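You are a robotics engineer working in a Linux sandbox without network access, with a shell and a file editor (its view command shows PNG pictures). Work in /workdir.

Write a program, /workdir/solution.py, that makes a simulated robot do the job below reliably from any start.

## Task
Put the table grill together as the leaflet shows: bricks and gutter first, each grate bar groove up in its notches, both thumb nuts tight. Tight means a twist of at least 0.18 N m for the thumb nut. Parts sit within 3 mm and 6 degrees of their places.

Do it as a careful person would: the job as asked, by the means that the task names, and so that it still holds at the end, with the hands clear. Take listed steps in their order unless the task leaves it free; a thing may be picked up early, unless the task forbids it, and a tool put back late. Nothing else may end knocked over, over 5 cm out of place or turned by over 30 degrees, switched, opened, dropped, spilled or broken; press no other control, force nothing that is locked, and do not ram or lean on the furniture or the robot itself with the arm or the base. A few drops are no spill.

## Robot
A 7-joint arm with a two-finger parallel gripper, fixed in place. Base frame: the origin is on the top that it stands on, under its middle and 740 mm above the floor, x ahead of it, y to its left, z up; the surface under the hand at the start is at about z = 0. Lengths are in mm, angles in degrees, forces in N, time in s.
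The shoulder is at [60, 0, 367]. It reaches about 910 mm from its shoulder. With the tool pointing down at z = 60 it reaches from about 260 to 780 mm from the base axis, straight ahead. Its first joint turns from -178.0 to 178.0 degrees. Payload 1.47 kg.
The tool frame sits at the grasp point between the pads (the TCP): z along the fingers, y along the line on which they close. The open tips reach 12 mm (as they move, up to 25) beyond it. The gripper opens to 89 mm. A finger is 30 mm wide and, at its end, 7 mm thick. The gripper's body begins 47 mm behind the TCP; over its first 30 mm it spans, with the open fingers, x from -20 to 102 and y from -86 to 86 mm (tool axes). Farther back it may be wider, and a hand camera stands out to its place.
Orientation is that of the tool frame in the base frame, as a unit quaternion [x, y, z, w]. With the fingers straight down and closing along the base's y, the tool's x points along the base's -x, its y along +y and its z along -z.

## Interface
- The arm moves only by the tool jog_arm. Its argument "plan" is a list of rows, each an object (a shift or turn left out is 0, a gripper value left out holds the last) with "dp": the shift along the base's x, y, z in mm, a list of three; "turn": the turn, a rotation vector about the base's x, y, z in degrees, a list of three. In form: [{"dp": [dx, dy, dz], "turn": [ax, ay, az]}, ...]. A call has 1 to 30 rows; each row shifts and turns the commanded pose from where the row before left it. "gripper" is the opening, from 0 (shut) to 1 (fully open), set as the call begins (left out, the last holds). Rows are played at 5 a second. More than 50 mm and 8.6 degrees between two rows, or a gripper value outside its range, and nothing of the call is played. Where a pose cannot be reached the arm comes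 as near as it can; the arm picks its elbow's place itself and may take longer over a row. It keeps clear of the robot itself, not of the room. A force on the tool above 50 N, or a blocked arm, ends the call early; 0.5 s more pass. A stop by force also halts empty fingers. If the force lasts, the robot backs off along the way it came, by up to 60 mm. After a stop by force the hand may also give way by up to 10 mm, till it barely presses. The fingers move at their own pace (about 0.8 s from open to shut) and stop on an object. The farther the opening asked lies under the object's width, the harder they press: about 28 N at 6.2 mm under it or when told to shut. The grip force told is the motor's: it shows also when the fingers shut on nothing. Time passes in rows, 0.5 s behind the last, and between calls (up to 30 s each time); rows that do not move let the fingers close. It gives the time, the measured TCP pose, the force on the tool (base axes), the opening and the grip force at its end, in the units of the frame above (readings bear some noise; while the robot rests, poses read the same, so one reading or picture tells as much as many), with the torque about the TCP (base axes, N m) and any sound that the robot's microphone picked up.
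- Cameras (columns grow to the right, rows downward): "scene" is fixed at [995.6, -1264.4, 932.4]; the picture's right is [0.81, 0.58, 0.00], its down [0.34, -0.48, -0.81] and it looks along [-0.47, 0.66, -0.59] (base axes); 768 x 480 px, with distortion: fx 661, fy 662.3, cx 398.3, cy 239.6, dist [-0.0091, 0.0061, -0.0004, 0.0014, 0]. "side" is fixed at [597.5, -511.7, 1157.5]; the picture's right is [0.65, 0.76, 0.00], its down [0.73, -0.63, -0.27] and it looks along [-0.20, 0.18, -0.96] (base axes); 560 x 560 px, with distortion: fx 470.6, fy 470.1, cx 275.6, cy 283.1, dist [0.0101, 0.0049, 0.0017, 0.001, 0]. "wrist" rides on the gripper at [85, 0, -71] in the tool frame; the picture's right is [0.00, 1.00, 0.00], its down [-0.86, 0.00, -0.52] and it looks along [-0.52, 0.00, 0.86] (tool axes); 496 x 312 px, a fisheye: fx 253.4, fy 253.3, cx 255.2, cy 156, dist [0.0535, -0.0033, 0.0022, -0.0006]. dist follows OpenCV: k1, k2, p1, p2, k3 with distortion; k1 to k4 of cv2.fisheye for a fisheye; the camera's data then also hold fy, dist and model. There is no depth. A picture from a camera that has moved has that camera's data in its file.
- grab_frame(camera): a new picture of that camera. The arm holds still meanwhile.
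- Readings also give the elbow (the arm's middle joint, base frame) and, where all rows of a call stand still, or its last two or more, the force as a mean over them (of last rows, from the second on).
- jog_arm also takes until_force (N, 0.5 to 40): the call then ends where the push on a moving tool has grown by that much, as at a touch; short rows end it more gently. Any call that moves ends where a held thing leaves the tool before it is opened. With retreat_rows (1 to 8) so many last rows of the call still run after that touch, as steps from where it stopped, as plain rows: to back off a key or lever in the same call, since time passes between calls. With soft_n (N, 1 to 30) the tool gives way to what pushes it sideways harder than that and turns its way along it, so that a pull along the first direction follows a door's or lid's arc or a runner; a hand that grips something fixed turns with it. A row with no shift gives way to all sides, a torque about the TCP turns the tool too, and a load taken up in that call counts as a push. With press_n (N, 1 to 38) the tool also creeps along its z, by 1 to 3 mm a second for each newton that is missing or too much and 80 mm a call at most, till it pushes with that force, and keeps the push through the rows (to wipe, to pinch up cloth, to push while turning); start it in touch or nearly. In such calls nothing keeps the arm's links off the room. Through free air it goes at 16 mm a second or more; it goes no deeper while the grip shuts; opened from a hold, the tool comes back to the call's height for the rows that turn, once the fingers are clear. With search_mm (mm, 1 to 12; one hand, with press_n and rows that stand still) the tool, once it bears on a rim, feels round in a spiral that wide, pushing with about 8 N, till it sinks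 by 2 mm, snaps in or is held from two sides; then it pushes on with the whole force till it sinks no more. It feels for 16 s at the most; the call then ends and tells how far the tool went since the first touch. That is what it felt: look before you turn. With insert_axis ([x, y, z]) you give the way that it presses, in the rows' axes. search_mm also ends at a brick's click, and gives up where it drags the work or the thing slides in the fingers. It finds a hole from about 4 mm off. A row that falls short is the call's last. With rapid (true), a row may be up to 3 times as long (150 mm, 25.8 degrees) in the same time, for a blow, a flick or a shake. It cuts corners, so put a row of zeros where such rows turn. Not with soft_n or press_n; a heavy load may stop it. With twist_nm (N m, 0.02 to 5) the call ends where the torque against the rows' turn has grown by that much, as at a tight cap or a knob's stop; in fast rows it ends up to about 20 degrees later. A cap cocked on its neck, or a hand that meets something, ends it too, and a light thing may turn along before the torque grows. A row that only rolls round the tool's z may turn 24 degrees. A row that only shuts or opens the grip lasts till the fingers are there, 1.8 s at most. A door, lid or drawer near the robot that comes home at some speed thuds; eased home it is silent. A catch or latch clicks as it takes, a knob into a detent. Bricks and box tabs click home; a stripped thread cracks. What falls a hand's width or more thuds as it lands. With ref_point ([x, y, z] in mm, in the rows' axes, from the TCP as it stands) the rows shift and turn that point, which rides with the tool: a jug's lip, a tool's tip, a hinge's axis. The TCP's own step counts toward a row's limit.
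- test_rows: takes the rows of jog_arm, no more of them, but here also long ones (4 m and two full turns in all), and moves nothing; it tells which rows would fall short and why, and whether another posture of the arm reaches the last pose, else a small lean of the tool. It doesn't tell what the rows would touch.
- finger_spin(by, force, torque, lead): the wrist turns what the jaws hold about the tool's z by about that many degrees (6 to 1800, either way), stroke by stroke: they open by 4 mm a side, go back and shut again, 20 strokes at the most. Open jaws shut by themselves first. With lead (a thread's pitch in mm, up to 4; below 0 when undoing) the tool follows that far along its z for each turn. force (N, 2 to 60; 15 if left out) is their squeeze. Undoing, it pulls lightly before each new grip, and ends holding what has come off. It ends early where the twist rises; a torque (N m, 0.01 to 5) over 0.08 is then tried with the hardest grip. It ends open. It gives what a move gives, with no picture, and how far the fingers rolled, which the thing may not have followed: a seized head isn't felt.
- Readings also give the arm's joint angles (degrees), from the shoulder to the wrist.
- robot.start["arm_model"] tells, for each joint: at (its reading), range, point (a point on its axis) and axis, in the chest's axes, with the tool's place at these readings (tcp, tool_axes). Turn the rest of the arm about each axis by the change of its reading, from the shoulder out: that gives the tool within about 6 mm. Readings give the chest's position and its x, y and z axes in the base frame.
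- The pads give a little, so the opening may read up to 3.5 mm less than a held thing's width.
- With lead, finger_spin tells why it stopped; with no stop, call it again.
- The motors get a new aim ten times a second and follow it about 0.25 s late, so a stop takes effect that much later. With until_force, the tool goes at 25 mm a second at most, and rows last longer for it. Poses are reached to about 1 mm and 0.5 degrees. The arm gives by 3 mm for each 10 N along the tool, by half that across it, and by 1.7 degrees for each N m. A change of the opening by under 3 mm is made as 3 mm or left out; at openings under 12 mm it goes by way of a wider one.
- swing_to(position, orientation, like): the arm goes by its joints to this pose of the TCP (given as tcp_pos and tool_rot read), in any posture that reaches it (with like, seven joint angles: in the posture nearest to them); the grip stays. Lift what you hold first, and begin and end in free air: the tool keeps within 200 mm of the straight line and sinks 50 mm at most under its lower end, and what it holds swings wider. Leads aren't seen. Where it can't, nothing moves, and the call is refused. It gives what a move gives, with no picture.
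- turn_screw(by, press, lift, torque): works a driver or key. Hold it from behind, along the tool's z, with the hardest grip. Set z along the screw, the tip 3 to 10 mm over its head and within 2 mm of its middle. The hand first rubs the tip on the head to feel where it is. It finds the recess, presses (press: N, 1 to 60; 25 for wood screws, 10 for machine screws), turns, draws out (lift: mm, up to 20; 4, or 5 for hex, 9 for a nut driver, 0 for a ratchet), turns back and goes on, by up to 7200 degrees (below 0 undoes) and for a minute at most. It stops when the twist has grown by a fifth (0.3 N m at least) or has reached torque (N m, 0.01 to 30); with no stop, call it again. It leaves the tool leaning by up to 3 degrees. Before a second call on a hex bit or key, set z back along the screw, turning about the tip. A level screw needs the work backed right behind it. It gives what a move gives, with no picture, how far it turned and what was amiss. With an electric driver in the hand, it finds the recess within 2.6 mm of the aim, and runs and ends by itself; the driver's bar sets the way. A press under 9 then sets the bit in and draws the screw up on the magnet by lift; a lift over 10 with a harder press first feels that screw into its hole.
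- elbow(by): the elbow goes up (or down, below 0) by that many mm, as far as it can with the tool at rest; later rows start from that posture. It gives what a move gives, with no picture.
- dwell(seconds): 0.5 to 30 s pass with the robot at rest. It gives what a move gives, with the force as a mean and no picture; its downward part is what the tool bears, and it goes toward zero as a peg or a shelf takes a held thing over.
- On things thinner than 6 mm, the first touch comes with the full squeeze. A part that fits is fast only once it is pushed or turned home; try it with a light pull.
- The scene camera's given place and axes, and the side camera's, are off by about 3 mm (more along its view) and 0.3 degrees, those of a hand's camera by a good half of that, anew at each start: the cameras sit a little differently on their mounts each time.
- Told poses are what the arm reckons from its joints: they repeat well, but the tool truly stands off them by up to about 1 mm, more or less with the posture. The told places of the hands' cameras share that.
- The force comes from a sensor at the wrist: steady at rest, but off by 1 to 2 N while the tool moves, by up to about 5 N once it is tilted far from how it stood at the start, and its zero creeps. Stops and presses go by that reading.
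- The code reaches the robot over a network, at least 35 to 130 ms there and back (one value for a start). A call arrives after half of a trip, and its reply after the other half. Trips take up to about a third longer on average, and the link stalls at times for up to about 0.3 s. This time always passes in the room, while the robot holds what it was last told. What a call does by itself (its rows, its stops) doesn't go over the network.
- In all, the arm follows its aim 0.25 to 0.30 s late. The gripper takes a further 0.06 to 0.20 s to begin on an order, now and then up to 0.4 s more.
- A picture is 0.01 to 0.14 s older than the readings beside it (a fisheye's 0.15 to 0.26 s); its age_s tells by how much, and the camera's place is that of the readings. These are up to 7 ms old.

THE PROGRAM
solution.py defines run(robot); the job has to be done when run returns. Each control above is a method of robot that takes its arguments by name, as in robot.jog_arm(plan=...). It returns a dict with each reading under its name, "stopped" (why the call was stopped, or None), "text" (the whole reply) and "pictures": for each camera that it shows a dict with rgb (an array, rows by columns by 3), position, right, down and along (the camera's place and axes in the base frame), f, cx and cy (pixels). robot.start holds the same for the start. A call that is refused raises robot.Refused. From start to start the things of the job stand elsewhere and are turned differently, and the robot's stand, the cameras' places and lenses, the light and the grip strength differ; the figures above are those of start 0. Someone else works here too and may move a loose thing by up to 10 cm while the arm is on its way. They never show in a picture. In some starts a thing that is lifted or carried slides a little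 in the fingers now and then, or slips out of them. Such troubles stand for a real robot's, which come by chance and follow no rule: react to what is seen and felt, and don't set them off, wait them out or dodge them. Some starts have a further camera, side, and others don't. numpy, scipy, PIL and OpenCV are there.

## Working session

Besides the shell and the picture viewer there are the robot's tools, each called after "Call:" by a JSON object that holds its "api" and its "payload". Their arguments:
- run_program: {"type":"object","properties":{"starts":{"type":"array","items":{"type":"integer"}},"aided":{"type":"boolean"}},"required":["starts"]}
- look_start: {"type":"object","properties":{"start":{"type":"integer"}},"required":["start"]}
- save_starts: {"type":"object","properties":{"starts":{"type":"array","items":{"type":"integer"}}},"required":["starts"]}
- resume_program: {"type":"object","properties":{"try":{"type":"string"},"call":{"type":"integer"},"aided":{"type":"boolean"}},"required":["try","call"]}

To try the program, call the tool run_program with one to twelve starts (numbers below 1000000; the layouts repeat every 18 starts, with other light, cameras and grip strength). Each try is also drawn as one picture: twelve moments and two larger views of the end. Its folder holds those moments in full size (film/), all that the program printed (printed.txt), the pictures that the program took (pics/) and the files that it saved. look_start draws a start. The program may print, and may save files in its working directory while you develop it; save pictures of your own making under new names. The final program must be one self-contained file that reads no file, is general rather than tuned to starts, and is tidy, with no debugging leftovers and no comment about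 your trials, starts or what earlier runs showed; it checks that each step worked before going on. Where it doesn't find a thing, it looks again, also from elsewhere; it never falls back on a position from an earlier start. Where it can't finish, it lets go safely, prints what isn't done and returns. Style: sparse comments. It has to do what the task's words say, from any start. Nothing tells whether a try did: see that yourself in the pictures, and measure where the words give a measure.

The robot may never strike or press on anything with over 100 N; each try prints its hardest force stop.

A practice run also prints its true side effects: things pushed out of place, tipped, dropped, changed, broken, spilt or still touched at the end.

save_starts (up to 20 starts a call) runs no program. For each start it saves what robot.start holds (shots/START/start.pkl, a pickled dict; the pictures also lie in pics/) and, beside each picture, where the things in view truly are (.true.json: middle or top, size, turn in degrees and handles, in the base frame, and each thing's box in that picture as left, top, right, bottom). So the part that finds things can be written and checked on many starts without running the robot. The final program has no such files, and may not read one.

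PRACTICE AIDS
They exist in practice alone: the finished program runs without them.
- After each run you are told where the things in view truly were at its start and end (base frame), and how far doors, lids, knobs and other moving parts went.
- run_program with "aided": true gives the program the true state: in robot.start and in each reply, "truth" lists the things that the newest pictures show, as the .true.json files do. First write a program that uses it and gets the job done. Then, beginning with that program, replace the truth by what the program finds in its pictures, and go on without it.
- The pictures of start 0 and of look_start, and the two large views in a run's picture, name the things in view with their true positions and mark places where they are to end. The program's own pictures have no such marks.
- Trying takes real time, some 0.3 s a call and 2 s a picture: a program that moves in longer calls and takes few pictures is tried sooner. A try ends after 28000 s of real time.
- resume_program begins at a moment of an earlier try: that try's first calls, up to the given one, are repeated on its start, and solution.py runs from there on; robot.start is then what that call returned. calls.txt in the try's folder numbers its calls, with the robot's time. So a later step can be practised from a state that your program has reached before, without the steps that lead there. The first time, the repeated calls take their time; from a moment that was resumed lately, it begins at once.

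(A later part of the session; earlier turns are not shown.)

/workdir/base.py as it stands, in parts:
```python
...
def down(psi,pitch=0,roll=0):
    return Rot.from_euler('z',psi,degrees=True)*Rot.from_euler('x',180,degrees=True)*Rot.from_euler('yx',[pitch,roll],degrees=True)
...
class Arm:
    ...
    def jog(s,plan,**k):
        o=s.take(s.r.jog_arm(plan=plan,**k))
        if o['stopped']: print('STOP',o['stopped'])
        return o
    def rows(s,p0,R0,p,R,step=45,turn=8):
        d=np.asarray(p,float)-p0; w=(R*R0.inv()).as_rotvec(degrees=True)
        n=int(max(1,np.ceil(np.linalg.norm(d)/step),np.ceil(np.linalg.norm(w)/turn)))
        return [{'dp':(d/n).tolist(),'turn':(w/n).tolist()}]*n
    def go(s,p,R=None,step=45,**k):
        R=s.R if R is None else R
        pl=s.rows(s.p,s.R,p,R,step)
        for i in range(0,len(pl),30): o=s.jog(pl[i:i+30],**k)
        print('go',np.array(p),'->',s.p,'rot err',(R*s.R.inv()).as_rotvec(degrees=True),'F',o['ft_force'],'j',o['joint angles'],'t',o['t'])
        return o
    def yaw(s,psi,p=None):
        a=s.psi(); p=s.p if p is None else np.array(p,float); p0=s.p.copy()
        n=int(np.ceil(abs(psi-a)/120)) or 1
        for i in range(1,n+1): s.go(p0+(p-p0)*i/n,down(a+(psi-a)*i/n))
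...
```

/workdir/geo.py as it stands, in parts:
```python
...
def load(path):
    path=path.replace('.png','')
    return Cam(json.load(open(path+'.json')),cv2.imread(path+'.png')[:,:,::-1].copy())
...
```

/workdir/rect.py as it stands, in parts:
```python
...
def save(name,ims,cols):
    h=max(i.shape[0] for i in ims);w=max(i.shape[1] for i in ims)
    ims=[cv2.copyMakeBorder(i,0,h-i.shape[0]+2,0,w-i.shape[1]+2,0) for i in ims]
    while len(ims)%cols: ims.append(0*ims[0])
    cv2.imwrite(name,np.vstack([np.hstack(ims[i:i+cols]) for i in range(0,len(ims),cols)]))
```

Call:
{"api": "run_program", "payload": {"starts": [0]}}

```text
start 0: the program ran to its end; ended at 86 s after 85 calls; force stops 0; side effects: none; picture: runs/004_start0/film.png
truly, at the start (base frame, mm): grill firebox middle [273.0, -298.0, 58.0], turned 85.0 degrees; firebrick middle [457.0, -461.0, 11.0], turned -177.0 degrees; firebrick middle [488.0, -374.0, 11.0], turned 174.0 degrees; firebrick middle [483.0, -288.0, 11.0], turned -179.0 degrees; fat gutter middle [235.0, 107.0, 11.0], turned -177.0 degrees; notched rail middle [314.0, -58.0, 20.0], turned 176.0 degrees; notched rail middle [317.0, -13.0, 20.0], turned 176.0 degrees; wind shield middle [320.0, 32.0, 50.0], turned 176.0 degrees; grate bar middle [483.0, -606.0, 18.0], turned -175.0 degrees; grate bar middle [447.0, -610.0, 18.0], turned -175.0 degrees; grate bar middle [412.0, -613.0, 18.0], turned -175.0 degrees; grate bar middle [376.0, -616.0, 18.0], turned -175.0 degrees; grate bar middle [340.0, -620.0, 18.0], turned -175.0 degrees; grate bar middle [304.0, -623.0, 18.0], turned -175.0 degrees; grate bar middle [268.0, -626.0, 18.0], turned -175.0 degrees; grate bar middle [232.0, -630.0, 18.0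], turned -175.0 degrees
truly, at the end (base frame, mm): grill firebox middle [273.0, -298.0, 58.0], turned 85.0 degrees; firebrick middle [457.0, -461.0, 11.0], turned -177.0 degrees; firebrick middle [488.0, -374.0, 11.0], turned 174.0 degrees; firebrick middle [483.0, -288.0, 11.0], turned -179.0 degrees; fat gutter middle [235.0, 107.0, 11.0], turned -177.0 degrees; notched rail middle [314.0, -58.0, 20.0], turned 176.0 degrees; notched rail middle [317.0, -13.0, 20.0], turned 176.0 degrees; wind shield middle [320.0, 32.0, 50.0], turned 176.0 degrees; grate bar middle [483.0, -606.0, 18.0], turned -175.0 degrees; grate bar middle [447.0, -610.0, 18.0], turned -175.0 degrees; grate bar middle [412.0, -613.0, 18.0], turned -175.0 degrees; grate bar middle [376.0, -616.0, 18.0], turned -175.0 degrees; grate bar middle [340.0, -620.0, 18.0], turned -175.0 degrees; grate bar middle [304.0, -623.0, 18.0], turned -175.0 degrees; grate bar middle [268.0, -626.0, 18.0], turned -175.0 degrees; grate bar middle [232.0, -630.0, 18.0], turned -175.0 degrees
.0, -169.9, 556.0]
grip 0.2 t 75.6 [ 419.8 -500.4  150.3]  F [-0.3, 0.4, 0.2] w 18.1 0.0 [-45.1, 40.7, -11.7, 89.7, 10.3, 50.9, 34.0] [215.0, -169.9, 556.0]
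grip 0.15 t 76.6 [ 419.8 -500.4  150.3]  F [-0.3, 0.5, 0.1] w 13.2 0.0 [-45.1, 40.7, -11.7, 89.7, 10.3, 50.9, 34.0] [215.0, -169.9, 556.0]
grip 0.1 t 77.6 [ 419.8 -500.4  150.2]  F [-0.3, 0.5, 0.2] w 8.4 0.0 [-45.1, 40.7, -11.7, 89.7, 10.3, 50.9, 34.0] [215.0, -169.9, 556.0]
grip 0.0 t 78.6 [ 419.8 -500.4  150.2]  F [-0.2, 0.4, 0.0] w 0.0 20.1 [-45.1, 40.7, -11.7, 89.7, 10.3, 50.9, 34.0] [215.0, -169.9, 556.0]
grip 0.2 t 79.8 [ 419.8 -500.4  150.2]  F [-0.3, 0.3, 0.1] w 18.1 0.1 [-45.1, 40.7, -11.7, 89.7, 10.3, 50.9, 34.0] [215.0, -169.9, 556.0]
t: 79.8
tcp_pos: [419.8, -500.4, 150.2]
tool_rot: [-0.678, 0.735, 0.002, 0.004]
ft_force: [-0.3, 0.3, 0.1]
mean force: [-0.27, 0.3, 0.06]
wrist_torque: [-0.04, -0.05, -0.01]
gripper_width: 18.1
gripper_force: 0.1
joint angles: [-45.1, 40.7, -11.7, 89.7, 10.3, 50.9, 34.0]
elbow: [215.0, -169.9, 556.0]
joints allow a turn about the tool's z of: [160.0, -240.0]
chest position: [-0.1, 0.2, 367.1]
chest axes: [[1.0, 0.0, 0.0], [0.0, 1.0, 0.0], [0.0, 0.0, 1.0]]
go [ 420 -500  250] -> [ 419.6 -499.7  249.6] rot err [0. 0. 0.] F [-0.4, 0.2, -0.6] j [-44.2, 33.0, -13.4, 85.1, 8.6, 63.1, 35.2] t 81.0
swing t 83.4 [-0.7  0.3 -0.6] [ 0.   -0.11  0.  ] F [-0.4, -0.1, -0.3] w 18.1 0.0 [-18.8, -26.7, -0.2, 155.8, -0.1, 50.8, -19.0] [-19.9, 27.0, 651.9]
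t: 83.4
tcp_pos: [349.3, -99.7, 249.4]
tool_rot: [1.0, 0.0, 0.001, 0.0]
ft_force: [-0.4, -0.1, -0.3]
wrist_torque: [0.02, -0.05, 0.0]
gripper_width: 18.1
gripper_force: 0.0
joint angles: [-18.8, -26.7, -0.2, 155.8, -0.1, 50.8, -19.0]
elbow: [-19.9, 27.0, 651.9]
chest position: [-0.1, 0.2, 367.1]
chest axes: [[1.0, 0.0, 0.0], [0.0, 1.0, 0.0], [0.0, 0.0, 1.0]]
dwell t 84.4 [-0.4  0.  -0.5] [ 0.11 -0.11 -0.11] F [-0.1, 0.1, -0.1] w 18.1 0.1 [-18.9, -26.6, -0.2, 155.8, 0.0, 50.8, -19.0] [-20.1, 26.9, 653.1]
dwell t 85.5 [-0.5  0.  -0.5] [ 0.11 -0.11 -0.11] F [-0.3, 0.0, -0.1] w 18.1 0.1 [-18.9, -26.6, -0.2, 155.8, 0.0, 50.8, -19.0] [-20.1, 26.9, 653.1]
{'stopped': None, 'text': 'would fall short: row 1 (row 1: the arm is stretched; short by 140.0 mm and 0.0 degrees; no clear posture reaches the last pose from here)', 'would fall short': 'row 1 (row 1: the arm is stretched; short by 140.0 mm and 0.0 degrees; no clear posture reaches the last pose from here)', 'pictures': {}}
taken dict_keys(['stopped', 'text', 'taken', 'pictures'])
```

```bash
cd /workdir; cut -c1-900 runs/004_start0/printed.txt | head -130
```

```text
go [ 364.  -308.6  352.8] -> [ 363.4 -308.6  352.1] rot err [-0.09 -0.24 -0.07] F [-0.2, -0.2, 0.0] j [-36.1, -7.8, -8.9, 121.1, -1.4, 66.8, 48.0] t 2.8
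go [ 350. -350.  330.] -> [ 350.4 -350.8  330.9] rot err [-0.23  0.01 -0.19] F [-0.6, -0.1, -0.1] j [-33.9, -2.7, -16.3, 119.3, -0.7, 63.5, -45.0] t 5.6
go [ 400. -200.  200.] -> [ 399.4 -201.   199.6] rot err [ 0.11 -0.    0.5 ] F [0.0, 0.0, 0.0] j [-24.4, -2.3, -6.2, 142.9, -0.6, 39.3, -24.6] t 8.0
dwell t 9.1 [-0.6 -0.8 -0.4] [-0.23  0.01 -0.5 ] F [-0.1, 0.0, -0.1] w 88.8 0.1 [-24.4, -2.3, -6.2, 142.9, -0.6, 39.3, -24.6] [95.0, -21.8, 662.0]
dwell t 10.1 [-0.6 -0.8 -0.4] [-0.23  0.01 -0.5 ] F [-0.2, 0.1, -0.2] w 88.8 0.1 [-24.4, -2.3, -6.2, 142.9, -0.6, 39.3, -24.6] [95.0, -21.8, 662.0]
dwell t 11.1 [-0.6 -0.8 -0.4] [-0.23  0.01 -0.5 ] F [0.0, 0.0, -0.2] w 88.8 0.0 [-24.4, -2.3, -6.2, 142.9, -0.6, 39.3, -24.6] [95.0, -21.8, 662.0]
corr t 12.7 [ 0.6  1.3 -0.7] [-0.23  0.01 -0.04] F [-0.1, 0.0, 0.0] w 88.8 0.1 [-24.2, -2.3, -6.0, 142.9, -0.6, 39.3, -24.7] [95.0, -21.8, 662.0]
dwell t 13.8 [ 0.6  1.1 -0.5] [-0.23  0.01 -0.04] F [0.1, -0.1, 0.1] w 88.8 0.0 [-24.2, -2.3, -6.0, 142.9, -0.6, 39.3, -24.7] [95.0, -21.8, 662.0]
corr t 14.6 [ 0.2 -0.3  0.2] [ 0.57 -0.02 -0.04] F [0.0, -0.1, -0.1] w 88.8 0.1 [-24.4, -2.2, -6.3, 142.5, 0.4, 39.9, -26.0] [95.0, -21.8, 662.0]
dwell t 15.6 [ 0.3 -0.2  0.2] [ 0.57 -0.02 -0.04] F [-0.3, 0.1, 0.1] w 88.8 0.1 [-24.4, -2.2, -6.3, 142.5, 0.4, 39.9, -26.0] [95.0, -21.8, 662.0]
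corr t 16.4 [-0.3  0.4  0.5] [-0.23  0.01  0.53] F [0.0, -0.1, 0.0] w 88.8 0.1 [-24.3, -2.4, -6.1, 142.9, -0.6, 39.5, -25.4] [93.7, -20.9, 662.0]
dwell t 17.4 [-0.3  0.3  0.5] [-0.23  0.01  0.53] F [-0.3, 0.0, 0.0] w 88.8 0.0 [-24.3, -2.4, -6.2, 142.9, -0.6, 39.5, -25.4] [93.7, -20.9, 662.0]
step t 18.2 [-0.3  0.3  0.5] [-0.23  0.01  0.53] F [-0.1, 0.0, 0.1] w 88.8 0.1 [-24.3, -2.4, -6.2, 142.9, -0.6, 39.5, -25.4] [93.7, -20.9, 662.0]
step t 19.0 [-0.3  0.3  0.5] [-0.23  0.01  0.53] F [0.1, -0.1, 0.2] w 88.8 0.1 [-24.3, -2.4, -6.2, 142.9, -0.6, 39.5, -25.4] [93.7, -20.9, 662.0]
step t 19.8 [-0.3  0.3  0.5] [-0.23  0.01  0.53] F [-0.2, 0.0, 0.1] w 88.8 0.1 [-24.3, -2.4, -6.2, 142.9, -0.6, 39.5, -25.4] [93.7, -20.9, 662.0]
step t 20.6 [1.2 0.  0.5] [-0.23  0.01  0.53] F [-0.2, 0.1, -0.1] w 88.8 0.1 [-24.2, -2.2, -6.1, 142.6, -0.6, 39.5, -25.4] [95.0, -22.1, 662.1]
zero t 21.4 [1.1 0.  0.5] [-0.23  0.01  0.53] F [-0.1, 0.2, 0.0] w 88.8 0.1 [-24.2, -2.2, -6.1, 142.6, -0.6, 39.5, -25.4] [95.0, -22.1, 662.1]
step- t 22.2 [1.1 0.  0.5] [-0.23  0.01  0.53] F [-0.3, 0.1, -0.1] w 88.8 0.0 [-24.2, -2.2, -6.1, 142.6, -0.6, 39.5, -25.4] [95.0, -22.1, 662.1]
step- t 23.0 [-0.5  0.1  0.2] [-0.23  0.01  0.53] F [0.0, 0.1, 0.1] w 88.8 0.1 [-24.3, -2.4, -6.2, 142.9, -0.6, 39.5, -25.4] [93.9, -21.2, 661.8]
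step- t 23.8 [-0.4  0.2  0.2] [-0.23  0.01  0.53] F [-0.2, 0.1, -0.1] w 88.8 0.1 [-24.3, -2.4, -6.2, 142.9, -0.6, 39.5, -25.4] [93.9, -21.2, 661.8]
step- t 24.6 [-0.4  0.2  0.2] [-0.23  0.01  0.53] F [-0.2, 0.2, -0.1] w 88.8 0.0 [-24.3, -2.4, -6.2, 142.9, -0.6, 39.5, -25.4] [93.9, -21.2, 661.8]
turn t 25.4 [-0.4  0.2  0.2] [-0.23  0.01  0.53] F [-0.2, 0.1, -0.1] w 88.8 0.0 [-24.3, -2.4, -6.2, 142.9, -0.6, 39.5, -25.4] [93.9, -21.2, 661.8]
turn t 26.1 [-0.4  0.2  0.2] [-0.23  0.01  0.53] F [-0.3, 0.0, 0.0] w 88.8 0.1 [-24.3, -2.4, -6.2, 142.9, -0.6, 39.5, -25.4] [93.9, -21.2, 661.8]
turn t 26.9 [-0.4  0.2  0.2] [-0.23  0.01  0.99] F [-0.2, 0.2, 0.1] w 88.8 0.0 [-24.3, -2.4, -6.2, 142.9, -0.6, 39.5, -25.9] [94.1, -22.1, 661.9]
elbow t 27.8 [-0.4  0.2  0.1] [-0.23  0.01  0.99] F [-0.3, 0.0, 0.0] w 88.8 0.0 [-24.3, -2.4, -6.2, 142.9, -0.6, 39.5, -25.9] [94.1, -22.1, 661.9]
t: 27.8
tcp_pos: [399.6, -199.8, 200.1]
tool_rot: [0.999, -0.035, 0.0, 0.002]
ft_force: [-0.3, 0.0, 0.0]
wrist_torque: [0.02, -0.04, 0.0]
gripper_width: 88.8
gripper_force: 0.0
joint angles: [-24.3, -
go [ 300. -330.  200.] -> [ 300.  -329.9  200.2] rot err [0.08 0.08 0.19] F [0.1, 0.0, 0.2] j [-36.9, -0.1, -17.1, 140.2, -0.1, 39.7, 41.2] t 30.8
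dwell t 31.9 [-0.1  0.1  0. ] [-0.08 -0.08 -0.11] F [-0.1, 0.3, -0.2] w 88.8 0.0 [-36.9, 0.0, -17.1, 140.2, -0.1, 39.8, 41.3] [91.0, -42.0, 660.1]
dwell t 32.9 [-0.1  0.2  0. ] [-0.08 -0.08 -0.11] F [-0.2, 0.3, -0.1] w 88.8 0.0 [-36.9, -0.1, -17.1, 140.2, -0.1, 39.8, 41.3] [91.0, -42.0, 660.1]
dwell t 33.9 [-0.1  0.1  0. ] [-0.08 -0.08 -0.11] F [-0.1, 0.2, -0.1] w 88.8 0.0 [-36.9, -0.1, -17.1, 140.2, -0.1, 39.8, 41.3] [91.0, -42.0, 660.1]
corr t 34.7 [-0.1  0.2  0. ] [-0.08 -0.08 -0.11] F [-0.1, 0.2, -0.1] w 88.8 0.0 [-36.9, -0.1, -17.1, 140.2, -0.1, 39.8, 41.3] [91.0, -42.0, 660.1]
dwell t 35.8 [-0.1  0.1  0. ] [-0.08 -0.08 -0.11] F [0.0, 0.3, -0.1] w 88.8 0.1 [-36.9, -0.1, -17.1, 140.2, -0.1, 39.8, 41.3] [91.0, -42.0, 660.1]
corr t 36.5 [-0.1  0.2  0. ] [-0.08 -0.08 -0.11] F [-0.1, 0.2, -0.1] w 88.8 0.1 [-36.9, -0.1, -17.1, 140.2, -0.1, 39.8, 41.3] [91.0, -42.0, 660.1]
dwell t 37.6 [-0.1  0.2  0. ] [-0.08 -0.08 -0.11] F [0.1, 0.2, 0.0] w 88.8 0.0 [-36.9, -0.1, -17.1, 140.2, -0.1, 39.8, 41.3] [91.0, -42.0, 660.1]
corr t 38.4 [-0.1  0.2  0. ] [0.34 0.31 0.38] F [0.1, 0.2, 0.1] w 88.8 0.0 [-36.9, 0.3, -17.1, 139.7, 0.0, 40.5, 40.6] [92.0, -42.9, 660.1]
dwell t 39.4 [-0.1  0.1  0. ] [0.34 0.31 0.38] F [-0.1, 0.1, -0.1] w 88.8 0.1 [-36.9, 0.3, -17.1, 139.7, 0.0, 40.5, 40.6] [92.0, -42.9, 660.1]
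step t 40.2 [ 1.1 -0.2  0.2] [0.34 0.31 0.38] F [0.0, 0.1, 0.0] w 88.8 0.1 [-36.8, 0.4, -17.0, 139.5, 0.1, 40.5, 40.7] [93.1, -43.9, 659.9]
step t 41.0 [1.2 0.  0. ] [0.34 0.31 0.38] F [-0.1, 0.2, -0.1] w 88.8 0.1 [-36.8, 0.5, -17.0, 139.5, 0.1, 40.5, 40.7] [93.1, -43.9, 659.9]
step t 41.8 [1.2 0.  0.1] [0.34 0.31 0.38] F [-0.3, 0.1, -0.1] w 88.8 0.1 [-36.8, 0.4, -17.0, 139.5, 0.1, 40.5, 40.7] [93.1, -43.9, 659.9]
step t 42.6 [ 1.2 -0.1  0.1] [0.34 0.31 0.38] F [-0.3, 0.1, -0.1] w 88.8 0.1 [-36.8, 0.4, -17.0, 139.5, 0.1, 40.5, 40.7] [93.1, -43.9, 659.9]
zero t 43.4 [1.2 0.  0.1] [0.34 0.31 0.38] F [-0.1, 0.2, -0.1] w 88.8 0.1 [-36.8, 0.4, -17.0, 139.5, 0.1, 40.5, 40.7] [93.1, -43.9, 659.9]
step- t 44.2 [ 1.2 -0.1  0.1] [0.34 0.31 0.38] F [-0.1, 0.1, -0.2] w 88.8 0.0 [-36.8, 0.4, -17.0, 139.5, 0.1, 40.5, 40.7] [93.1, -43.9, 659.9]
step- t 45.0 [1.2 0.  0.1] [0.34 0.31 0.38] F [-0.1, 0.2, -0.1] w 88.8 0.1 [-36.8, 0.4, -17.0, 139.5, 0.1, 40.5, 40.7] [93.1, -43.9, 659.9]
step- t 45.8 [ 1.2 -0.1  0.1] [0.34 0.31 0.38] F [-0.2, 0.1, 0.0] w 88.8 0.0 [-36.8, 0.4, -17.0, 139.5, 0.1, 40.5, 40.7] [93.1, -43.9, 659.9]
step- t 46.5 [-0.4  0.   0. ] [0.34 0.31 0.38] F [-0.3, 0.1, -0.2] w 88.8 0.0 [-36.9, 0.3, -17.1, 139.7, 0.0, 40.4, 40.6] [91.9, -42.9, 660.0]
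turn t 47.3 [-0.2  0.   0.1] [0.34 0.31 0.38] F [0.0, 0.2, -0.2] w 88.8 0.0 [-36.9, 0.3, -17.1, 139.7, 0.0, 40.4, 40.6] [91.9, -42.9, 660.0]
turn t 48.1 [-0.2  0.   0.1] [0.34 0.31 0.38] F [-0.2, 0.1, -0.2] w 88.8 0.1 [-36.9, 0.3, -17.1, 139.7, 0.0, 40.4, 40.6] [91.9, -42.9, 660.0]
turn t 48.9 [-0.3  0.   0. ] [0.34 0.31 0.87] F [-0.1, 0.1, -0.2] w 88.8 0.0 [-36.9, 0.3, -17.1, 139.7, 0.0, 40.4, 40.2] [91.9, -42.9, 660.0]
elbow t 49.8 [-0.3  0.   0. ] [0.34 0.31 0.87] F [-0.3, 0.2, -0.1] w 88.8 0.1 [-36.9, 0.3, -17.1, 139.7, 0.0, 40.4, 40.1] [91.9, -42.9, 660.0]
t: 49.8
tcp_pos: [299.7, -330.0, 200.0]
tool_rot: [-0.681, 0.732, 0.004, 0.0]
ft_force: [-0.3, 0.2, -0.1]
wrist_torque: [-0.02, -0.05, 0.0]
gripper_width: 88.8
gripper_force: 0.1
joint angles: [-36.9,
go [ 420. -500.  150.] -> [ 421.6 -500.4  149.5] rot err [ 0.16 -0.01  0.11] F [-0.3, -0.3, 0.2] j [-44.6, 40.8, -12.0, 89.7, 10.1, 50.4, 35.0] t 51.4
dwell t 52.4 [0.6 0.4 0.1] [-0.25 -0.07 -0.11] F [-0.2, -0.1, -0.1] w 88.8 0.1 [-44.5, 40.4, -12.0, 90.4, 10.0, 49.9, 34.9] [216.0, -168.0, 557.2]
dwell t 53.5 [0.6 0.4 0.1] [-0.25 -0.07 -0.11] F [-0.3, 0.1, -0.1] w 88.8 0.1 [-44.5, 40.4, -12.0, 90.4, 10.0, 49.9, 34.9] [216.0, -168.0, 557.2]
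dwell t 54.5 [0.6 0.4 0.1] [-0.25 -0.07 -0.11] F [-0.3, 0.1, -0.3] w 88.8 0.0 [-44.5, 40.4, -12.0, 90.4, 10.0, 49.9, 34.9] [216.0, -168.0, 557.2]
corr t 55.3 [-0.4 -0.4  0. ] [-0.25 -0.07 -0.11] F [-0.3, -0.1, 0.0] w 88.8 0.1 [-44.6, 40.4, -12.0, 90.4, 10.1, 49.9, 34.8] [214.8, -169.3, 556.9]
dwell t 56.3 [-0.3 -0.3  0. ] [-0.25 -0.07 -0.11] F [-0.2, -0.1, -0.2] w 88.8 0.1 [-44.6, 40.4, -12.0, 90.4, 10.1, 49.9, 34.8] [214.8, -169.3, 556.9]
corr t 57.1 [-0.4 -0.2 -0.3] [0.25 0.23 0.38] F [-0.5, -0.1, 0.0] w 88.8 0.1 [-44.8, 40.8, -11.9, 89.7, 9.9, 50.8, 34.4] [216.1, -170.1, 554.9]
dwell t 58.2 [ 0.6  0.2 -0.3] [0.09 0.24 0.38] F [-0.6, 0.2, -0.1] w 88.8 0.1 [-44.7, 40.8, -11.9, 89.7, 9.9, 50.8, 34.5] [216.1, -170.1, 554.9]
corr t 59.0 [-0.3 -0.3  1. ] [ 0.39 -0.26 -0.11] F [-0.2, 0.2, 0.1] w 88.8 0.0 [-45.1, 40.6, -11.7, 89.7, 10.4, 51.0, 34.5] [214.9, -169.9, 556.1]
dwell t 60.1 [-0.3 -0.3  0.8] [ 0.39 -0.26 -0.11] F [-0.6, 0.1, 0.0] w 88.8 0.1 [-45.1, 40.7, -11.8, 89.7, 10.4, 51.0, 34.5] [214.9, -169.9, 556.1]
step t 60.9 [-0.3 -0.3  0.8] [ 0.39 -0.26 -0.11] F [-0.4, 0.2, -0.1] w 88.8 0.0 [-45.1, 40.7, -11.8, 89.7, 10.4, 51.0, 34.5] [214.9, -169.9, 556.1]
step t 61.7 [-0.3 -0.3  0.9] [ 0.39 -0.26 -0.11] F [-0.4, 0.2, 0.1] w 88.8 0.0 [-45.1, 40.7, -11.8, 89.7, 10.4, 51.0, 34.5] [214.9, -169.9, 556.1]
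step t 62.5 [0.6 0.2 0.7] [ 0.39 -0.26 -0.11] F [-0.2, 0.1, -0.1] w 88.8 0.1 [-45.0, 40.7, -11.7, 89.7, 10.4, 50.9, 34.6] [214.9, -169.9, 556.1]
step t 63.3 [ 1.  -0.6  0.5] [ 0.48 -0.18 -0.11] F [-0.4, 0.4, 0.1] w 88.8 0.0 [-45.0, 40.9, -11.7, 89.3, 10.4, 51.1, 34.6] [215.0, -170.9, 554.9]
zero t 64.1 [ 1.  -0.5  0.5] [ 0.39 -0.26 -0.11] F [-0.3, 0.4, 0.3] w 88.8 0.1 [-45.0, 40.8, -11.7, 89.4, 10.4, 51.0, 34.6] [215.0, -170.9, 554.9]
step- t 64.9 [ 1.  -0.5  0.5] [ 0.39 -0.26 -0.11] F [-0.3, 0.5, 0.1] w 88.8 0.1 [-45.0, 40.8, -11.7, 89.4, 10.4, 51.0, 34.6] [215.0, -170.9, 554.9]
step- t 65.7 [ 1.  -0.5  0.5] [ 0.39 -0.26 -0.11] F [-0.3, 0.4, 0.0] w 88.8 0.1 [-45.0, 40.8, -11.7, 89.4, 10.4, 51.0, 34.6] [215.0, -170.9, 554.9]
step- t 66.5 [-0.3 -0.6  0.6] [ 0.39 -0.26 -0.11] F [-0.3, 0.4, -0.1] w 88.8 0.1 [-45.1, 40.6, -11.8, 89.7, 10.4, 50.9, 34.5] [215.0, -169.9, 556.0]
step- t 67.2 [-0.2 -0.4  0.4] [ 0.39 -0.26 -0.11] F [-0.3, 0.4, 0.0] w 88.8 0.1 [-45.0, 40.7, -11.8, 89.7, 10.4, 50.9, 34.5] [215.0, -169.9, 556.0]
turn t 68.0 [-0.2 -0.4  0.5] [ 0.39 -0.26 -0.11] F [-0.3, 0.2, 0.0] w 88.8 0.1 [-45.0, 40.7, -11.8, 89.7, 10.4, 50.9, 34.5] [215.0, -169.9, 556.0]
turn t 68.8 [-0.2 -0.4  0.4] [ 0.39 -0.26  0.38] F [-0.2, 0.2, 0.1] w 88.8 0.2 [-45.1, 40.7, -11.7, 89.7, 10.3, 50.9, 34.0] [215.0, -169.9, 556.0]
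turn t 69.6 [-0.2 -0.4  0.4] [ 0.39 -0.26  0.38] F [-0.2, 0.2, 0.0] w 88.8 0.0 [-45.1, 40.7, -11.7, 89.7, 10.3, 50.9, 34.0] [215.0, -169.9, 556.0]
elbow t 70.5 [-0.2 -0.4  0.4] [ 0.39 -0.26  0.38] F [-0.3, 0.5, 0.0] w 88.8 0.0 [-45.1, 40.7, -11.7, 89.7, 10.3, 50.9, 34.0] [215.0, -169.9, 556.0]
t: 70.5
tcp_pos: [419.8, -500.4, 150.4]
tool_rot: [-0.678, 0.735, 0.001, 0.004]
ft_force: [-0.3, 0.5, 0.0]
wrist_torque: [-0.07, -0.05, 0.0]
gripper_width: 88.8
gripper_force: 0.0
joint angles: [-45.1
grip 0.5 t 72.1 [ 419.8 -500.4  150.4]  F [-0.1, 0.2, 0.0] w 44.1 0.0 [-45.1, 40.7, -11.7, 89.7, 10.3, 50.9, 34.0] [215.0, -169.9, 556.0]
grip 0.3 t 73.3 [ 419.8 -500.4  150.4]  F [-0.4, 0.2, 0.1] w 26.0 0.1 [-45.1, 40.7, -11.7, 89.7, 10.3, 50.9, 34.0] [215.0, -169.9, 556.0]
grip 0.27 t 74.6 [ 419.8 -500.4  150.3]  F [-0.3, 0.3, 0.0] w 23.1 0.1 [-45.1, 40.7, -11.7, 89.7, 10.3, 50.9, 34.0] [215.0, -169.9, 556.0]
grip 0.2 t 75.6 [ 419.8 -500.4  150.3]  F [-0.3, 0.4, 0.2] w 18.1 0.0 [-45.1, 40.7, -11.7, 89.7, 10.3, 50.9, 34.0] [215.0, -169.9, 556.0]
grip 0.15 t 76.6 [ 419.8 -500.4  150.3]  F [-0.3, 0.5, 0.1] w 13.2 0.0 [-45.1, 40.7, -11.7, 89.7, 10.3, 50.9, 34.0] [215.0, -169.9, 556.0]
grip 0.1 t 77.6 [ 419.8 -500.4  150.2]  F [-0.3, 0.5, 0.2] w 8.4 0.0 [-45.1, 40.7, -11.7, 89.7, 10.3, 50.9, 34.0] [215.0, -169.9, 556.0]
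grip 0.0 t 78.6 [ 419.8 -500.4  150.2]  F [-0.2, 0.4, 0.0] w 0.0 20.1 [-45.1, 40.7, -11.7, 89.7, 10.3, 50.9, 34.0] [215.0, -169.9, 556.0]
grip 0.2 t 79.8 [ 419.8 -500.4  150.2]  F [-0.3, 0.3, 0.1] w 18.1 0.1 [-45.1, 40.7, -11.7, 89.7, 10.3, 50.9, 34.0] [215.0, -169.9, 556.0]
t: 79.8
tcp_pos: [419.8, -500.4, 150.2]
tool_rot: [-0.678, 0.735, 0.002, 0.004]
ft_force: [-0.3, 0.3, 0.1]
mean force: [-0.27, 0.3, 0.06]
wrist_torque: [-0.04, -0.05, -0.01]
gripper_width: 18.1
gripper_force: 0.1
joint angles: [-45.1, 40.7, -11.7, 89.7, 10.3, 50.9, 34.0]
elbow: [215.0, -169.9, 556.0]
joints allow a turn about the tool's z of: [160.0, -240.0]
chest position: [-0.1, 0.2, 367.1]
chest axes: [[1.0, 0.0, 0.0], [0.0, 1.0, 0.0], [0.0, 0.0, 1.0]]
go [ 420 -500  250] -> [ 419.6 -499.7  249.6] rot err [0. 0. 0.] F [-0.4, 0.2, -0.6] j [-44.2, 33.0, -13.4, 85.1, 8.6, 63.1, 35.2] t 81.0
swing t 83.4 [-0.7  0.3 -0.6] [ 0.   -0.11  0.  ] F [-0.4, -0.1, -0.3] w 18.1 0.0 [-18.8, -26.7, -0.2, 155.8, -0.1, 50.8, -19.0] [-19.9, 27.0, 651.9]
t: 83.4
tcp_pos: [349.3, -99.7, 249.4]
tool_rot: [1.0, 0.0, 0.001, 0.0]
ft_force: [-0.4, -0.1, -0.3]
wrist_torque: [0.02, -0.05, 0.0]
gripper_width: 18.1
gripper_force: 0.0
joint angles: [-18.8, -26.7, -0.2, 155.8, -0.1, 50.8, -19.0]
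elbow: [-19.9, 27.0, 651.9]
chest position: [-0.1, 0.2, 367.1]
chest axes: [[1.0, 0.0, 0.0], [0.0, 1.0, 0.0], [0.0, 0.0, 1.0]]
dwell t 84.4 [-0.4  0.  -0.5] [ 0.11 -0.11 -0.11] F [-0.1, 0.1, -0.1] w 18.1 0.1 [-18.9, -26.6, -0.2, 155.8, 0.0, 50.8, -19.0] [-20.1, 26.9, 653.1]
```

```bash
cd /workdir; python3 - <<'E'
s=open('base.py').read()
s=s.replace("        pl=s.rows(s.p,s.R,p,R,step)\n","        pl=s.rows(s.p,s.R,p,R,step)+[{'dp':[0,0,0]}]*3\n")
s=s.replace("        print('go'","        if 0: print('go'")
open('base.py','w').write(s)
E
cat base.py > solution.py; cat >> solution.py <<'E'
def run(robot):
    a=Arm(robot)
    a.yaw(-5,[350,-350,330])
    a.go([350,-300,200],down(-5))
    log=[]
    rng=np.random.default_rng(0)
    def do(dp,tn):
        a.jog([{'dp':list(map(float,dp)),'turn':list(map(float,tn))},{'dp':[0,0,0]}]); log.append([*dp,*tn,*a.p,*a.R.as_quat()])
    do([0,0,0],[0,0,0])
    for ax in range(3):
        for sg in (1,-1):
            for i in range(14): do(np.eye(3)[ax]*0.2*sg,[0,0,0])
    for i in range(30): do(rng.uniform(-3,3,3),[0,0,0])
    for ax in (2,0):
        for sg in (1,-1):
            for i in range(10): do([0,0,0],np.eye(3)[ax]*0.1*sg)
    np.save('q.npy',np.array(log))
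E
```

```text
(no output)
```

Call:
{"api": "run_program", "payload": {"starts": [0,3]}}

```text
start 0: the program ran to its end; ended at 163 s after 158 calls; force stops 0; side effects: none; picture: runs/005_start0/film.png
truly, at the start (base frame, mm): grill firebox middle [273.0, -298.0, 58.0], turned 85.0 degrees; firebrick middle [457.0, -461.0, 11.0], turned -177.0 degrees; firebrick middle [488.0, -374.0, 11.0], turned 174.0 degrees; firebrick middle [483.0, -288.0, 11.0], turned -179.0 degrees; fat gutter middle [235.0, 107.0, 11.0], turned -177.0 degrees; notched rail middle [314.0, -58.0, 20.0], turned 176.0 degrees; notched rail middle [317.0, -13.0, 20.0], turned 176.0 degrees; wind shield middle [320.0, 32.0, 50.0], turned 176.0 degrees; grate bar middle [483.0, -606.0, 18.0], turned -175.0 degrees; grate bar middle [447.0, -610.0, 18.0], turned -175.0 degrees; grate bar middle [412.0, -613.0, 18.0], turned -175.0 degrees; grate bar middle [376.0, -616.0, 18.0], turned -175.0 degrees; grate bar middle [340.0, -620.0, 18.0], turned -175.0 degrees; grate bar middle [304.0, -623.0, 18.0], turned -175.0 degrees; grate bar middle [268.0, -626.0, 18.0], turned -175.0 degrees; grate bar middle [232.0, -630.0, 18.0], turned -175.0 degrees
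truly, at the end (base frame, mm): grill firebox middle [273.0, -298.0, 58.0], turned 85.0 degrees; firebrick middle [457.0, -461.0, 11.0], turned -177.0 degrees; firebrick middle [488.0, -374.0, 11.0], turned 174.0 degrees; firebrick middle [483.0, -288.0, 11.0], turned -179.0 degrees; fat gutter middle [235.0, 107.0, 11.0], turned -177.0 degrees; notched rail middle [314.0, -58.0, 20.0], turned 176.0 degrees; notched rail middle [317.0, -13.0, 20.0], turned 176.0 degrees; wind shield middle [320.0, 32.0, 50.0], turned 176.0 degrees; grate bar middle [483.0, -606.0, 18.0], turned -175.0 degrees; grate bar middle [447.0, -610.0, 18.0], turned -175.0 degrees; grate bar middle [412.0, -613.0, 18.0], turned -175.0 degrees; grate bar middle [376.0, -616.0, 18.0], turned -175.0 degrees; grate bar middle [340.0, -620.0, 18.0], turned -175.0 degrees; grate bar middle [304.0, -623.0, 18.0], turned -175.0 degrees; grate bar middle [268.0, -626.0, 18.0], turned -175.0 degrees; grate bar middle [232.0, -630.0, 18.0], turned -175.0 degrees

start 3: the program ran to its end; ended at 157 s after 158 calls; force stops 0; side effects: none; picture: runs/005_start3/film.png
truly, at the start (base frame, mm): grill firebox middle [243.0, -357.0, 58.0], turned 86.0 degrees; firebrick middle [451.0, -509.0, 11.0], turned -177.0 degrees; firebrick middle [482.0, -419.0, 11.0], turned 179.0 degrees; firebrick middle [435.0, -347.0, 11.0], turned 180.0 degrees; fat gutter middle [255.0, 56.0, 11.0], turned -178.0 degrees; notched rail middle [287.0, -111.0, 20.0], turned 179.0 degrees; notched rail middle [288.0, -66.0, 20.0], turned 179.0 degrees; wind shield middle [289.0, -20.0, 50.0], turned 179.0 degrees; grate bar middle [422.0, -676.0, 18.0], turned -178.0 degrees; grate bar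 middle [386.0, -677.0, 18.0], turned -178.0 degrees; grate bar middle [350.0, -678.0, 18.0], turned -178.0 degrees; grate bar middle [314.0, -680.0, 18.0], turned -178.0 degrees; grate bar middle [278.0, -681.0, 18.0], turned -178.0 degrees; grate bar middle [242.0, -682.0, 18.0], turned -178.0 degrees; grate bar middle [206.0, -683.0, 18.0], turned -178.0 degrees; grate bar middle [170.0, -685.0, 18.0], turned -178.0 degrees
truly, at the end (base frame, mm): grill firebox middle [243.0, -357.0, 58.0], turned 86.0 degrees; firebrick middle [451.0, -509.0, 11.0], turned -177.0 degrees; firebrick middle [482.0, -419.0, 11.0], turned 179.0 degrees; firebrick middle [435.0, -347.0, 11.0], turned 180.0 degrees; fat gutter middle [255.0, 56.0, 11.0], turned -178.0 degrees; notched rail middle [287.0, -111.0, 20.0], turned 179.0 degrees; notched rail middle [288.0, -66.0, 20.0], turned 179.0 degrees; wind shield middle [289.0, -20.0, 50.0], turned 179.0 degrees; grate bar middle [422.0, -676.0, 18.0], turned -178.0 degrees; grate bar middle [386.0, -677.0, 18.0], turned -178.0 degrees; grate bar middle [350.0, -678.0, 18.0], turned -178.0 degrees; grate bar middle [314.0, -680.0, 18.0], turned -178.0 degrees; grate bar middle [278.0, -681.0, 18.0], turned -178.0 degrees; grate bar middle [242.0, -682.0, 18.0], turned -178.0 degrees; grate bar middle [206.0, -683.0, 18.0], turned -178.0 degrees; grate bar middle [170.0, -685.0, 18.0], turned -178.0 degrees
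```

```bash
cd /workdir; ls runs; python3 - <<'E'
import numpy as np,glob,pickle
from scipy.spatial.transform import Rotation as Rot
np.set_printoptions(precision=2,suppress=True,linewidth=200)
for f in sorted(glob.glob('runs/*/q.npy')):
    L=np.load(f); c=np.cumsum(L[:,:6],0); p=L[:,6:9]-L[0,6:9]; w=(Rot.from_quat(L[:,9:])*Rot.from_quat(L[0,9:]).inv()).as_rotvec(degrees=True)
    print(f)
    for i in range(1,len(L)):
        if 85<=i<115: continue
        if np.linalg.norm(p[i]-p[i-1])>0.35 or np.linalg.norm(w[i]-w[i-1])>0.2: print(i,c[i],p[i],w[i],'step',p[i]-p[i-1])
    e=(p-c[:,:3])[85:115]; print(e.mean(0),e.std(0),abs(e-e.mean(0)).max(0))
    best=[]
    for th in np.arange(0,90,0.5):
        for st in np.arange(0.7,1.5,0.02):
            q=p[85:115,:2]@np.array([[np.cos(np.radians(th)),-np.sin(np.radians(th))],[np.sin(np.radians(th)),np.cos(np.radians(th))]])/st
            best.append((abs(np.exp(2j*np.pi*q).mean(0)).sum(),th,st))
    print(max(best), abs(np.exp(2j*np.pi*p[85:115,2]).mean()))
for s in (0,3):
    r=pickle.load(open(f'shots/{s}/start.pkl','rb'))['pictures']['scene']['right'];print(np.degrees(np.arctan2(r[1],r[0])))
E
```

```text
002_start0
003_start0
004_start0
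005_start0
005_start3
runs/005_start0/q.npy
5 [1. 0. 0. 0. 0. 0.] [ 1.3 -0.2  0. ] [0. 0. 0.] step [ 1.4 -0.2  0. ]
12 [2.4 0.  0.  0.  0.  0. ] [ 2.8 -0.3  0. ] [0. 0. 0.] step [ 1.6 -0.1  0. ]
18 [2. 0. 0. 0. 0. 0.] [ 1.   0.  -0.4] [0. 0. 0.] step [-1.7  0.3 -0.4]
25 [0.6 0.  0.  0.  0.  0. ] [ 0.3 -0.7 -0.3] [0. 0. 0.] step [-0.8 -0.7  0.1]
27 [0.2 0.  0.  0.  0.  0. ] [-0.3  0.4 -0.3] [0. 0. 0.] step [-0.7  1.1  0. ]
34 [0.  1.2 0.  0.  0.  0. ] [ 0.1  1.5 -0.4] [0. 0. 0.] step [0.4 1.2 0. ]
40 [0.  2.4 0.  0.  0.  0. ] [-0.7  2.3 -0.2] [0. 0. 0.] step [-0.7  0.9  0.2]
46 [0. 2. 0. 0. 0. 0.] [-0.2  1.4 -0.4] [0. 0. 0.] step [ 0.5 -0.9 -0.2]
52 [0.  0.8 0.  0.  0.  0. ] [-0.3  0.3 -0.5] [0. 0. 0.] step [-0.1 -1.1 -0.2]
57 [0.  0.  0.2 0.  0.  0. ] [0.  0.3 0.7] [0. 0. 0.] step [ 0.3 -0.1  1.1]
62 [0.  0.  1.2 0.  0.  0. ] [-0.3  0.3  1.5] [0. 0. 0.] step [-0.2  0.   0.9]
67 [0.  0.  2.2 0.  0.  0. ] [-0.2  0.3  2.5] [0. 0. 0.] step [0.2 0.  1.1]
76 [0.  0.  1.6 0.  0.  0. ] [-0.4  0.2  1.2] [0. 0. 0.] step [-0.2 -0.1 -1.2]
81 [0.  0.  0.6 0.  0.  0. ] [-0.4  0.   0.2] [0. 0. 0.] step [ 0.  -0.1 -1.1]
116 [2.35 7.2  4.15 0.   0.   0.2 ] [1.8 6.9 3.8] [0.   0.   0.46] step [ 0.1  0.  -0.1]
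121 [2.35 7.2  4.15 0.   0.   0.7 ] [1.8 6.9 3.8] [0.   0.   0.92] step [0. 0. 0.]
129 [2.35 7.2  4.15 0.   0.   0.5 ] [1.8 6.9 3.8] [0.   0.   0.46] step [0. 0. 0.]
134 [2.35 7.2  4.15 0.   0.   0.  ] [1.8 6.9 3.8] [ 0.    0.   -0.11] step [0. 0. 0.]
139 [2.35 7.2  4.15 0.5  0.   0.  ] [1.8 6.8 3.7] [ 0.47  0.21 -0.11] step [ 0.  -0.1 -0.1]
141 [2.35 7.2  4.15 0.7  0.   0.  ] [1.7 6.7 3.7] [ 0.68 -0.14 -0.11] step [-0.1 -0.1  0. ]
151 [2.35 7.2  4.15 0.3  0.   0.  ] [1.8 6.9 3.7] [0. 0. 0.] step [0.  0.2 0. ]
[-0.31 -0.13  0.03] [0.29 0.29 0.28] [0.78 0.62 0.46]
(np.float64(0.8785591092512748), np.float64(39.0), np.float64(1.0000000000000002)) 0.11976750652015922
runs/005_start3/q.npy
1 [0.2 0.  0.  0.  0.  0. ] [1.2 0.4 0. ] [0. 0. 0.] step [1.2 0.4 0. ]
7 [1.4 0.  0.  0.  0.  0. ] [1.7 0.7 0. ] [0. 0. 0.] step [0.6 0.4 0. ]
10 [2. 0. 0. 0. 0. 0.] [ 2.1 -0.4 -0.1] [0. 0. 0.] step [ 0.5 -1.1  0. ]
12 [2.4 0.  0.  0.  0.  0. ] [3.  0.3 0.1] [0. 0. 0.] step [0.9 0.6 0.3]
18 [2. 0. 0. 0. 0. 0.] [ 2.1 -0.1 -0.2] [0. 0. 0.] step [-0.8 -0.4 -0.3]
21 [1.4 0.  0.  0.  0.  0. ] [ 1.8  0.8 -0.2] [0. 0. 0.] step [-0.4  0.9  0. ]
24 [0.8 0.  0.  0.  0.  0. ] [ 0.7  0.2 -0.4] [0. 0. 0.] step [-1.1 -0.5 -0.3]
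31 [0.  0.6 0.  0.  0.  0. ] [ 0.3  1.3 -0.2] [0. 0. 0.] step [-0.5  1.1  0.2]
36 [0.  1.6 0.  0.  0.  0. ] [ 0.   2.1 -0.2] [0. 0. 0.] step [-0.3  0.9  0. ]
40 [0.  2.4 0.  0.  0.  0. ] [ 0.9  2.6 -0.4] [0. 0. 0.] step [ 0.9  0.6 -0.1]
42 [0.  2.8 0.  0.  0.  0. ] [ 0.3  3.5 -0.2] [0. 0. 0.] step [-0.5  1.   0.2]
45 [0.  2.2 0.  0.  0.  0. ] [ 0.7  2.6 -0.6] [0. 0. 0.] step [ 0.4 -0.9 -0.3]
48 [0.  1.6 0.  0.  0.  0. ] [-0.1  2.2 -0.4] [0. 0. 0.] step [-0.8 -0.4  0.1]
51 [0. 1. 0. 0. 0. 0.] [ 0.4  1.1 -0.4] [0. 0. 0.] step [ 0.3 -1.  -0.2]
57 [0.  0.  0.2 0.  0.  0. ] [0.9 0.  0.6] [0. 0. 0.] step [ 0.5 -1.2  1. ]
63 [0.  0.  1.4 0.  0.  0. ] [0.9 0.1 1.6] [0. 0. 0.] step [0. 0. 1.]
67 [0.  0.  2.2 0.  0.  0. ] [1.  0.1 2.9] [0. 0. 0.] step [ 0.1 -0.1  1.4]
75 [0.  0.  1.8 0.  0.  0. ] [0.7 0.3 1.3] [0. 0. 0.] step [-0.2  0.1 -1.5]
81 [0.  0.  0.6 0.  0.  0. ] [0.8 0.3 0.4] [0. 0. 0.] step [ 0.  0. -1.]
119 [2.35 7.2  4.15 0.   0.   0.5 ] [2.3 7.8 4. ] [ 0.   -0.    0.46] step [0. 0. 0.]
124 [2.35 7.2  4.15 0.   0.   1.  ] [2.3 7.8 4. ] [ 0.11 -0.01  1.03] step [0. 0. 0.]
126 [2.35 7.2  4.15 0.   0.   0.8 ] [2.3 7.8 3.9] [ 0.11 -0.01  0.46] step [ 0.   0.  -0.1]
131 [2.35 7.2  4.15 0.   0.   0.3 ] [2.3 7.7 3.9] [ 0.11 -0.    0.  ] step [ 0.  -0.1  0. ]
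140 [2.35 7.2  4.15 0.6  0.   0.  ] [2.2 7.6 3.8] [ 0.79 -0.26 -0.  ] step [-0.1 -0.2 -0.1]
150 [2.35 7.2  4.15 0.4  0.   0.  ] [2.4 7.5 3.9] [ 0.34 -0.13 -0.23] step [ 0.2 -0.1  0. ]
154 [2.35 7.2  4.15 0.   0.   0.  ] [2.4 7.7 3.8] [-0.13 -0.45 -0.12] step [-0.1  0.2  0. ]
[0.15 0.27 0.  ] [0.27 0.37 0.27] [0.53 0.78 0.46]
(np.float64(0.9067972218157366), np.float64(80.5), np.float64(0.78)) 0.23488170980895418
35.49238680114171
27.057002312125913
```

```bash
cd /workdir; cat > base.py <<'E'
import numpy as np, cv2, pickle
from scipy.spatial.transform import Rotation as Rot
from scipy.optimize import least_squares
np.set_printoptions(precision=2,suppress=True,linewidth=200)
def down(psi,pitch=0,roll=0):
    return Rot.from_euler('z',psi,degrees=True)*Rot.from_euler('x',180,degrees=True)*Rot.from_euler('yx',[pitch,roll],degrees=True)
CAMP=np.array([85,0,-71.]); CAMA=np.array([-0.5185,0,0.8551])
STILL={'dp':[0,0,0]}
class Arm:
    def __init__(s,robot):
        s.r=robot; s.take(robot.start); s.cp,s.cR=s.p,s.R; s.m=robot.start['arm_model']; s.chest=np.array(robot.start['chest position'])
    def take(s,o):
        s.o=o; s.p=np.array(o['tcp_pos'],float); s.R=Rot.from_quat(o['tool_rot']); return o
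    def fk(s,j):
        m=s.m; p=np.array(m['tcp']); R=Rot.from_matrix(np.array(m['tool_axes']).T)
        for i in range(6,-1,-1):
            Q=Rot.from_rotvec(np.array(m['axis'][i])*(j[i]-m['at'][i]),degrees=True); p=Q.apply(p-m['point'][i])+m['point'][i]; R=Q*R
        return p+s.chest,R
    def ik(s,p,R,psi):
        az=np.degrees(np.arctan2(p[1],p[0]-60)); j0=np.array([az,10,0,120,0,50,np.clip(az-psi,-170,170)])
        def f(j):
            q,Q=s.fk(j); return np.r_[q-p,3*(Q*R.inv()).as_rotvec(degrees=True),0.02*j[2]]
        lo,hi=np.array(s.m['range']).T
        r=least_squares(f,j0,bounds=(lo,hi)); return r.x,np.linalg.norm(r.fun[:6])
    def swing(s,p,psi,pitch=0,roll=0):
        R=down(psi,pitch,roll); j,e=s.ik(np.array(p,float),R,psi)
        if e>1: print('ik',p,psi,pitch,j,e); return False
        try: s.take(s.r.swing_to(position=list(map(float,p)),orientation=R.as_quat().tolist(),like=j.tolist()))
        except s.r.Refused as ex: print('refused',ex); return False
        if s.o['stopped']: print('STOP',s.o['stopped'])
        s.jog([STILL]*2); s.cp,s.cR=s.p,s.R; return True
    def jog(s,plan,**k):
        o=s.take(s.r.jog_arm(plan=plan,**k))
        if o['stopped']: print('STOP',o['stopped']); s.cp,s.cR=s.p,s.R
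        return o
    def rows(s,p0,R0,p,R,step=45,turn=8):
        d=np.asarray(p,float)-p0; w=(R*R0.inv()).as_rotvec(degrees=True)
        n=int(max(1,np.ceil(np.linalg.norm(d)/step),np.ceil(np.linalg.norm(w)/turn)))
        return [{'dp':(d/n).tolist(),'turn':(w/n).tolist()}]*n
    def go(s,p,R=None,step=45,still=3,**k):
        R=s.cR if R is None else R
        pl=s.rows(s.cp,s.cR,p,R,step)+[STILL]*still; s.cp,s.cR=np.array(p,float),R
        for i in range(0,len(pl),30):
            o=s.jog(pl[i:i+30],**k)
            if o['stopped']: break
        return o
    def snap(s,name,cam='wrist'):
        o=s.r.grab_frame(camera=cam); pic=o['pictures'][cam]
        pickle.dump({'pic':pic,'tcp':s.p,'q':s.R.as_quat(),'j':s.o['joint angles'],'w':s.o['gripper_width']},open(f'snap_{name}.pkl','wb'))
        return pic
    def view(s,name,target,dist,psi,pitch=0,roll=0):
        R=down(psi,pitch,roll); p=np.array(target,float)-R.apply(CAMA)*dist-R.apply(CAMP)
        if s.swing(p,psi,pitch,roll): print(name,s.p,s.p-p,s.o['joint angles']); return s.snap(name)
E
cat base.py > solution.py; cat >> solution.py <<'E'
def run(robot):
    a=Arm(robot)
    B=Rot.from_euler('z',85,degrees=True); c=np.array([273,-298,0.])+B.apply([0,19,0])
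    T=lambda u,v,z: c+B.apply([u,v,z])
    a.swing([350,-350,330],-5)
    a.view('top',T(0,0,60),330,-5,20)
    a.view('f0',T(-100,-85,60),170,-5,10)
    a.view('f1',T(0,-80,60),190,-5,5)
    a.view('f2',T(100,-85,60),170,-5,5)
    a.view('f3',T(110,0,90),170,-5,15)
    a.view('f5',T(-120,0,90),160,-5,25)
    a.view('f6',T(-105,90,90),140,-5,31)
    a.view('f7',T(20,90,90),170,-5,15)
    a.swing([330,-350,260],-5)
    a.view('f8',T(-60,-100,45),200,-5,-25)
    a.swing([330,-350,260],-5)
    a.view('l0',[85,-345,62],175,0,-8)
    a.view('l1',[85,-345,62],165,10,0)
    a.view('l2',[85,-345,62],170,-15,-15)
    a.view('l3',[100,-540,62],160,4,-15)
    a.swing([270,-450,260],-95)
    a.view('e0',T(-150,0,85),190,-95,-20)
    a.view('e1',T(-150,0,90),160,-95,28)
    a.view('e2',T(-110,90,90),155,-95,10)
    a.view('e3',T(-115,-110,60),170,-95,-10)
    a.view('e4',T(0,0,60),210,-95,20)
    a.view('e5',T(130,0,100),170,-95,0)
    a.view('e6',T(100,90,100),170,-95,0)
    a.swing([300,-330,260],-185)
    a.view('b0',T(-90,85,80),150,-185,0)
    a.view('b1',T(-90,85,75),170,-185,-15)
    a.view('b2',T(-60,85,80),160,-150,-5)
    a.view('b3',T(-60,-40,70),200,-185,0)
    a.swing([300,-330,260],85)
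    a.view('g0',T(-120,90,90),160,85,-10)
    a.view('g1',T(-60,-110,60),190,85,-10)
    a.view('g2',T(0,0,60),220,85,0)
    a.swing([330,-400,260],85)
    a.view('bar0',[370,-535,20],150,95,-25)
    a.view('bar1',[440,-535,20],150,95,-10)
    a.swing([400,-500,200],-85,20)
    a.view('bar2',[370,-620,20],170,-85,28)
    a.view('bar3',[300,-690,20],150,-85,20)
    a.swing([400,-400,250],0)
    a.view('brick',[480,-374,20],200,0,28)
    a.view('nut0',[470,-170,10],150,0,20)
    a.view('nut1',[490,-180,10],150,0,-25)
    a.view('han0',[510,-96,20],150,0,28)
    a.swing([430,-50,240],0)
    a.view('r0',[430,-20,25],160,-4,-25)
    a.swing([430,-50,240],-94)
    a.view('r6',[390,-58,25],170,-94,-22)
    a.view('r7',[330,-58,25],200,-94,5)
    a.swing([430,-50,240],-94)
    for nm,g in (('open',1),('shut',0.15)):
        a.swing([520,-560,420],35+90-180); a.jog([STILL]*4,gripper=g); a.snap('hs_'+nm,'scene'); a.snap('hw_'+nm)
        a.swing([520,-560,420],35); a.snap('ht_'+nm,'scene')
E
```

```text
(no output)
```

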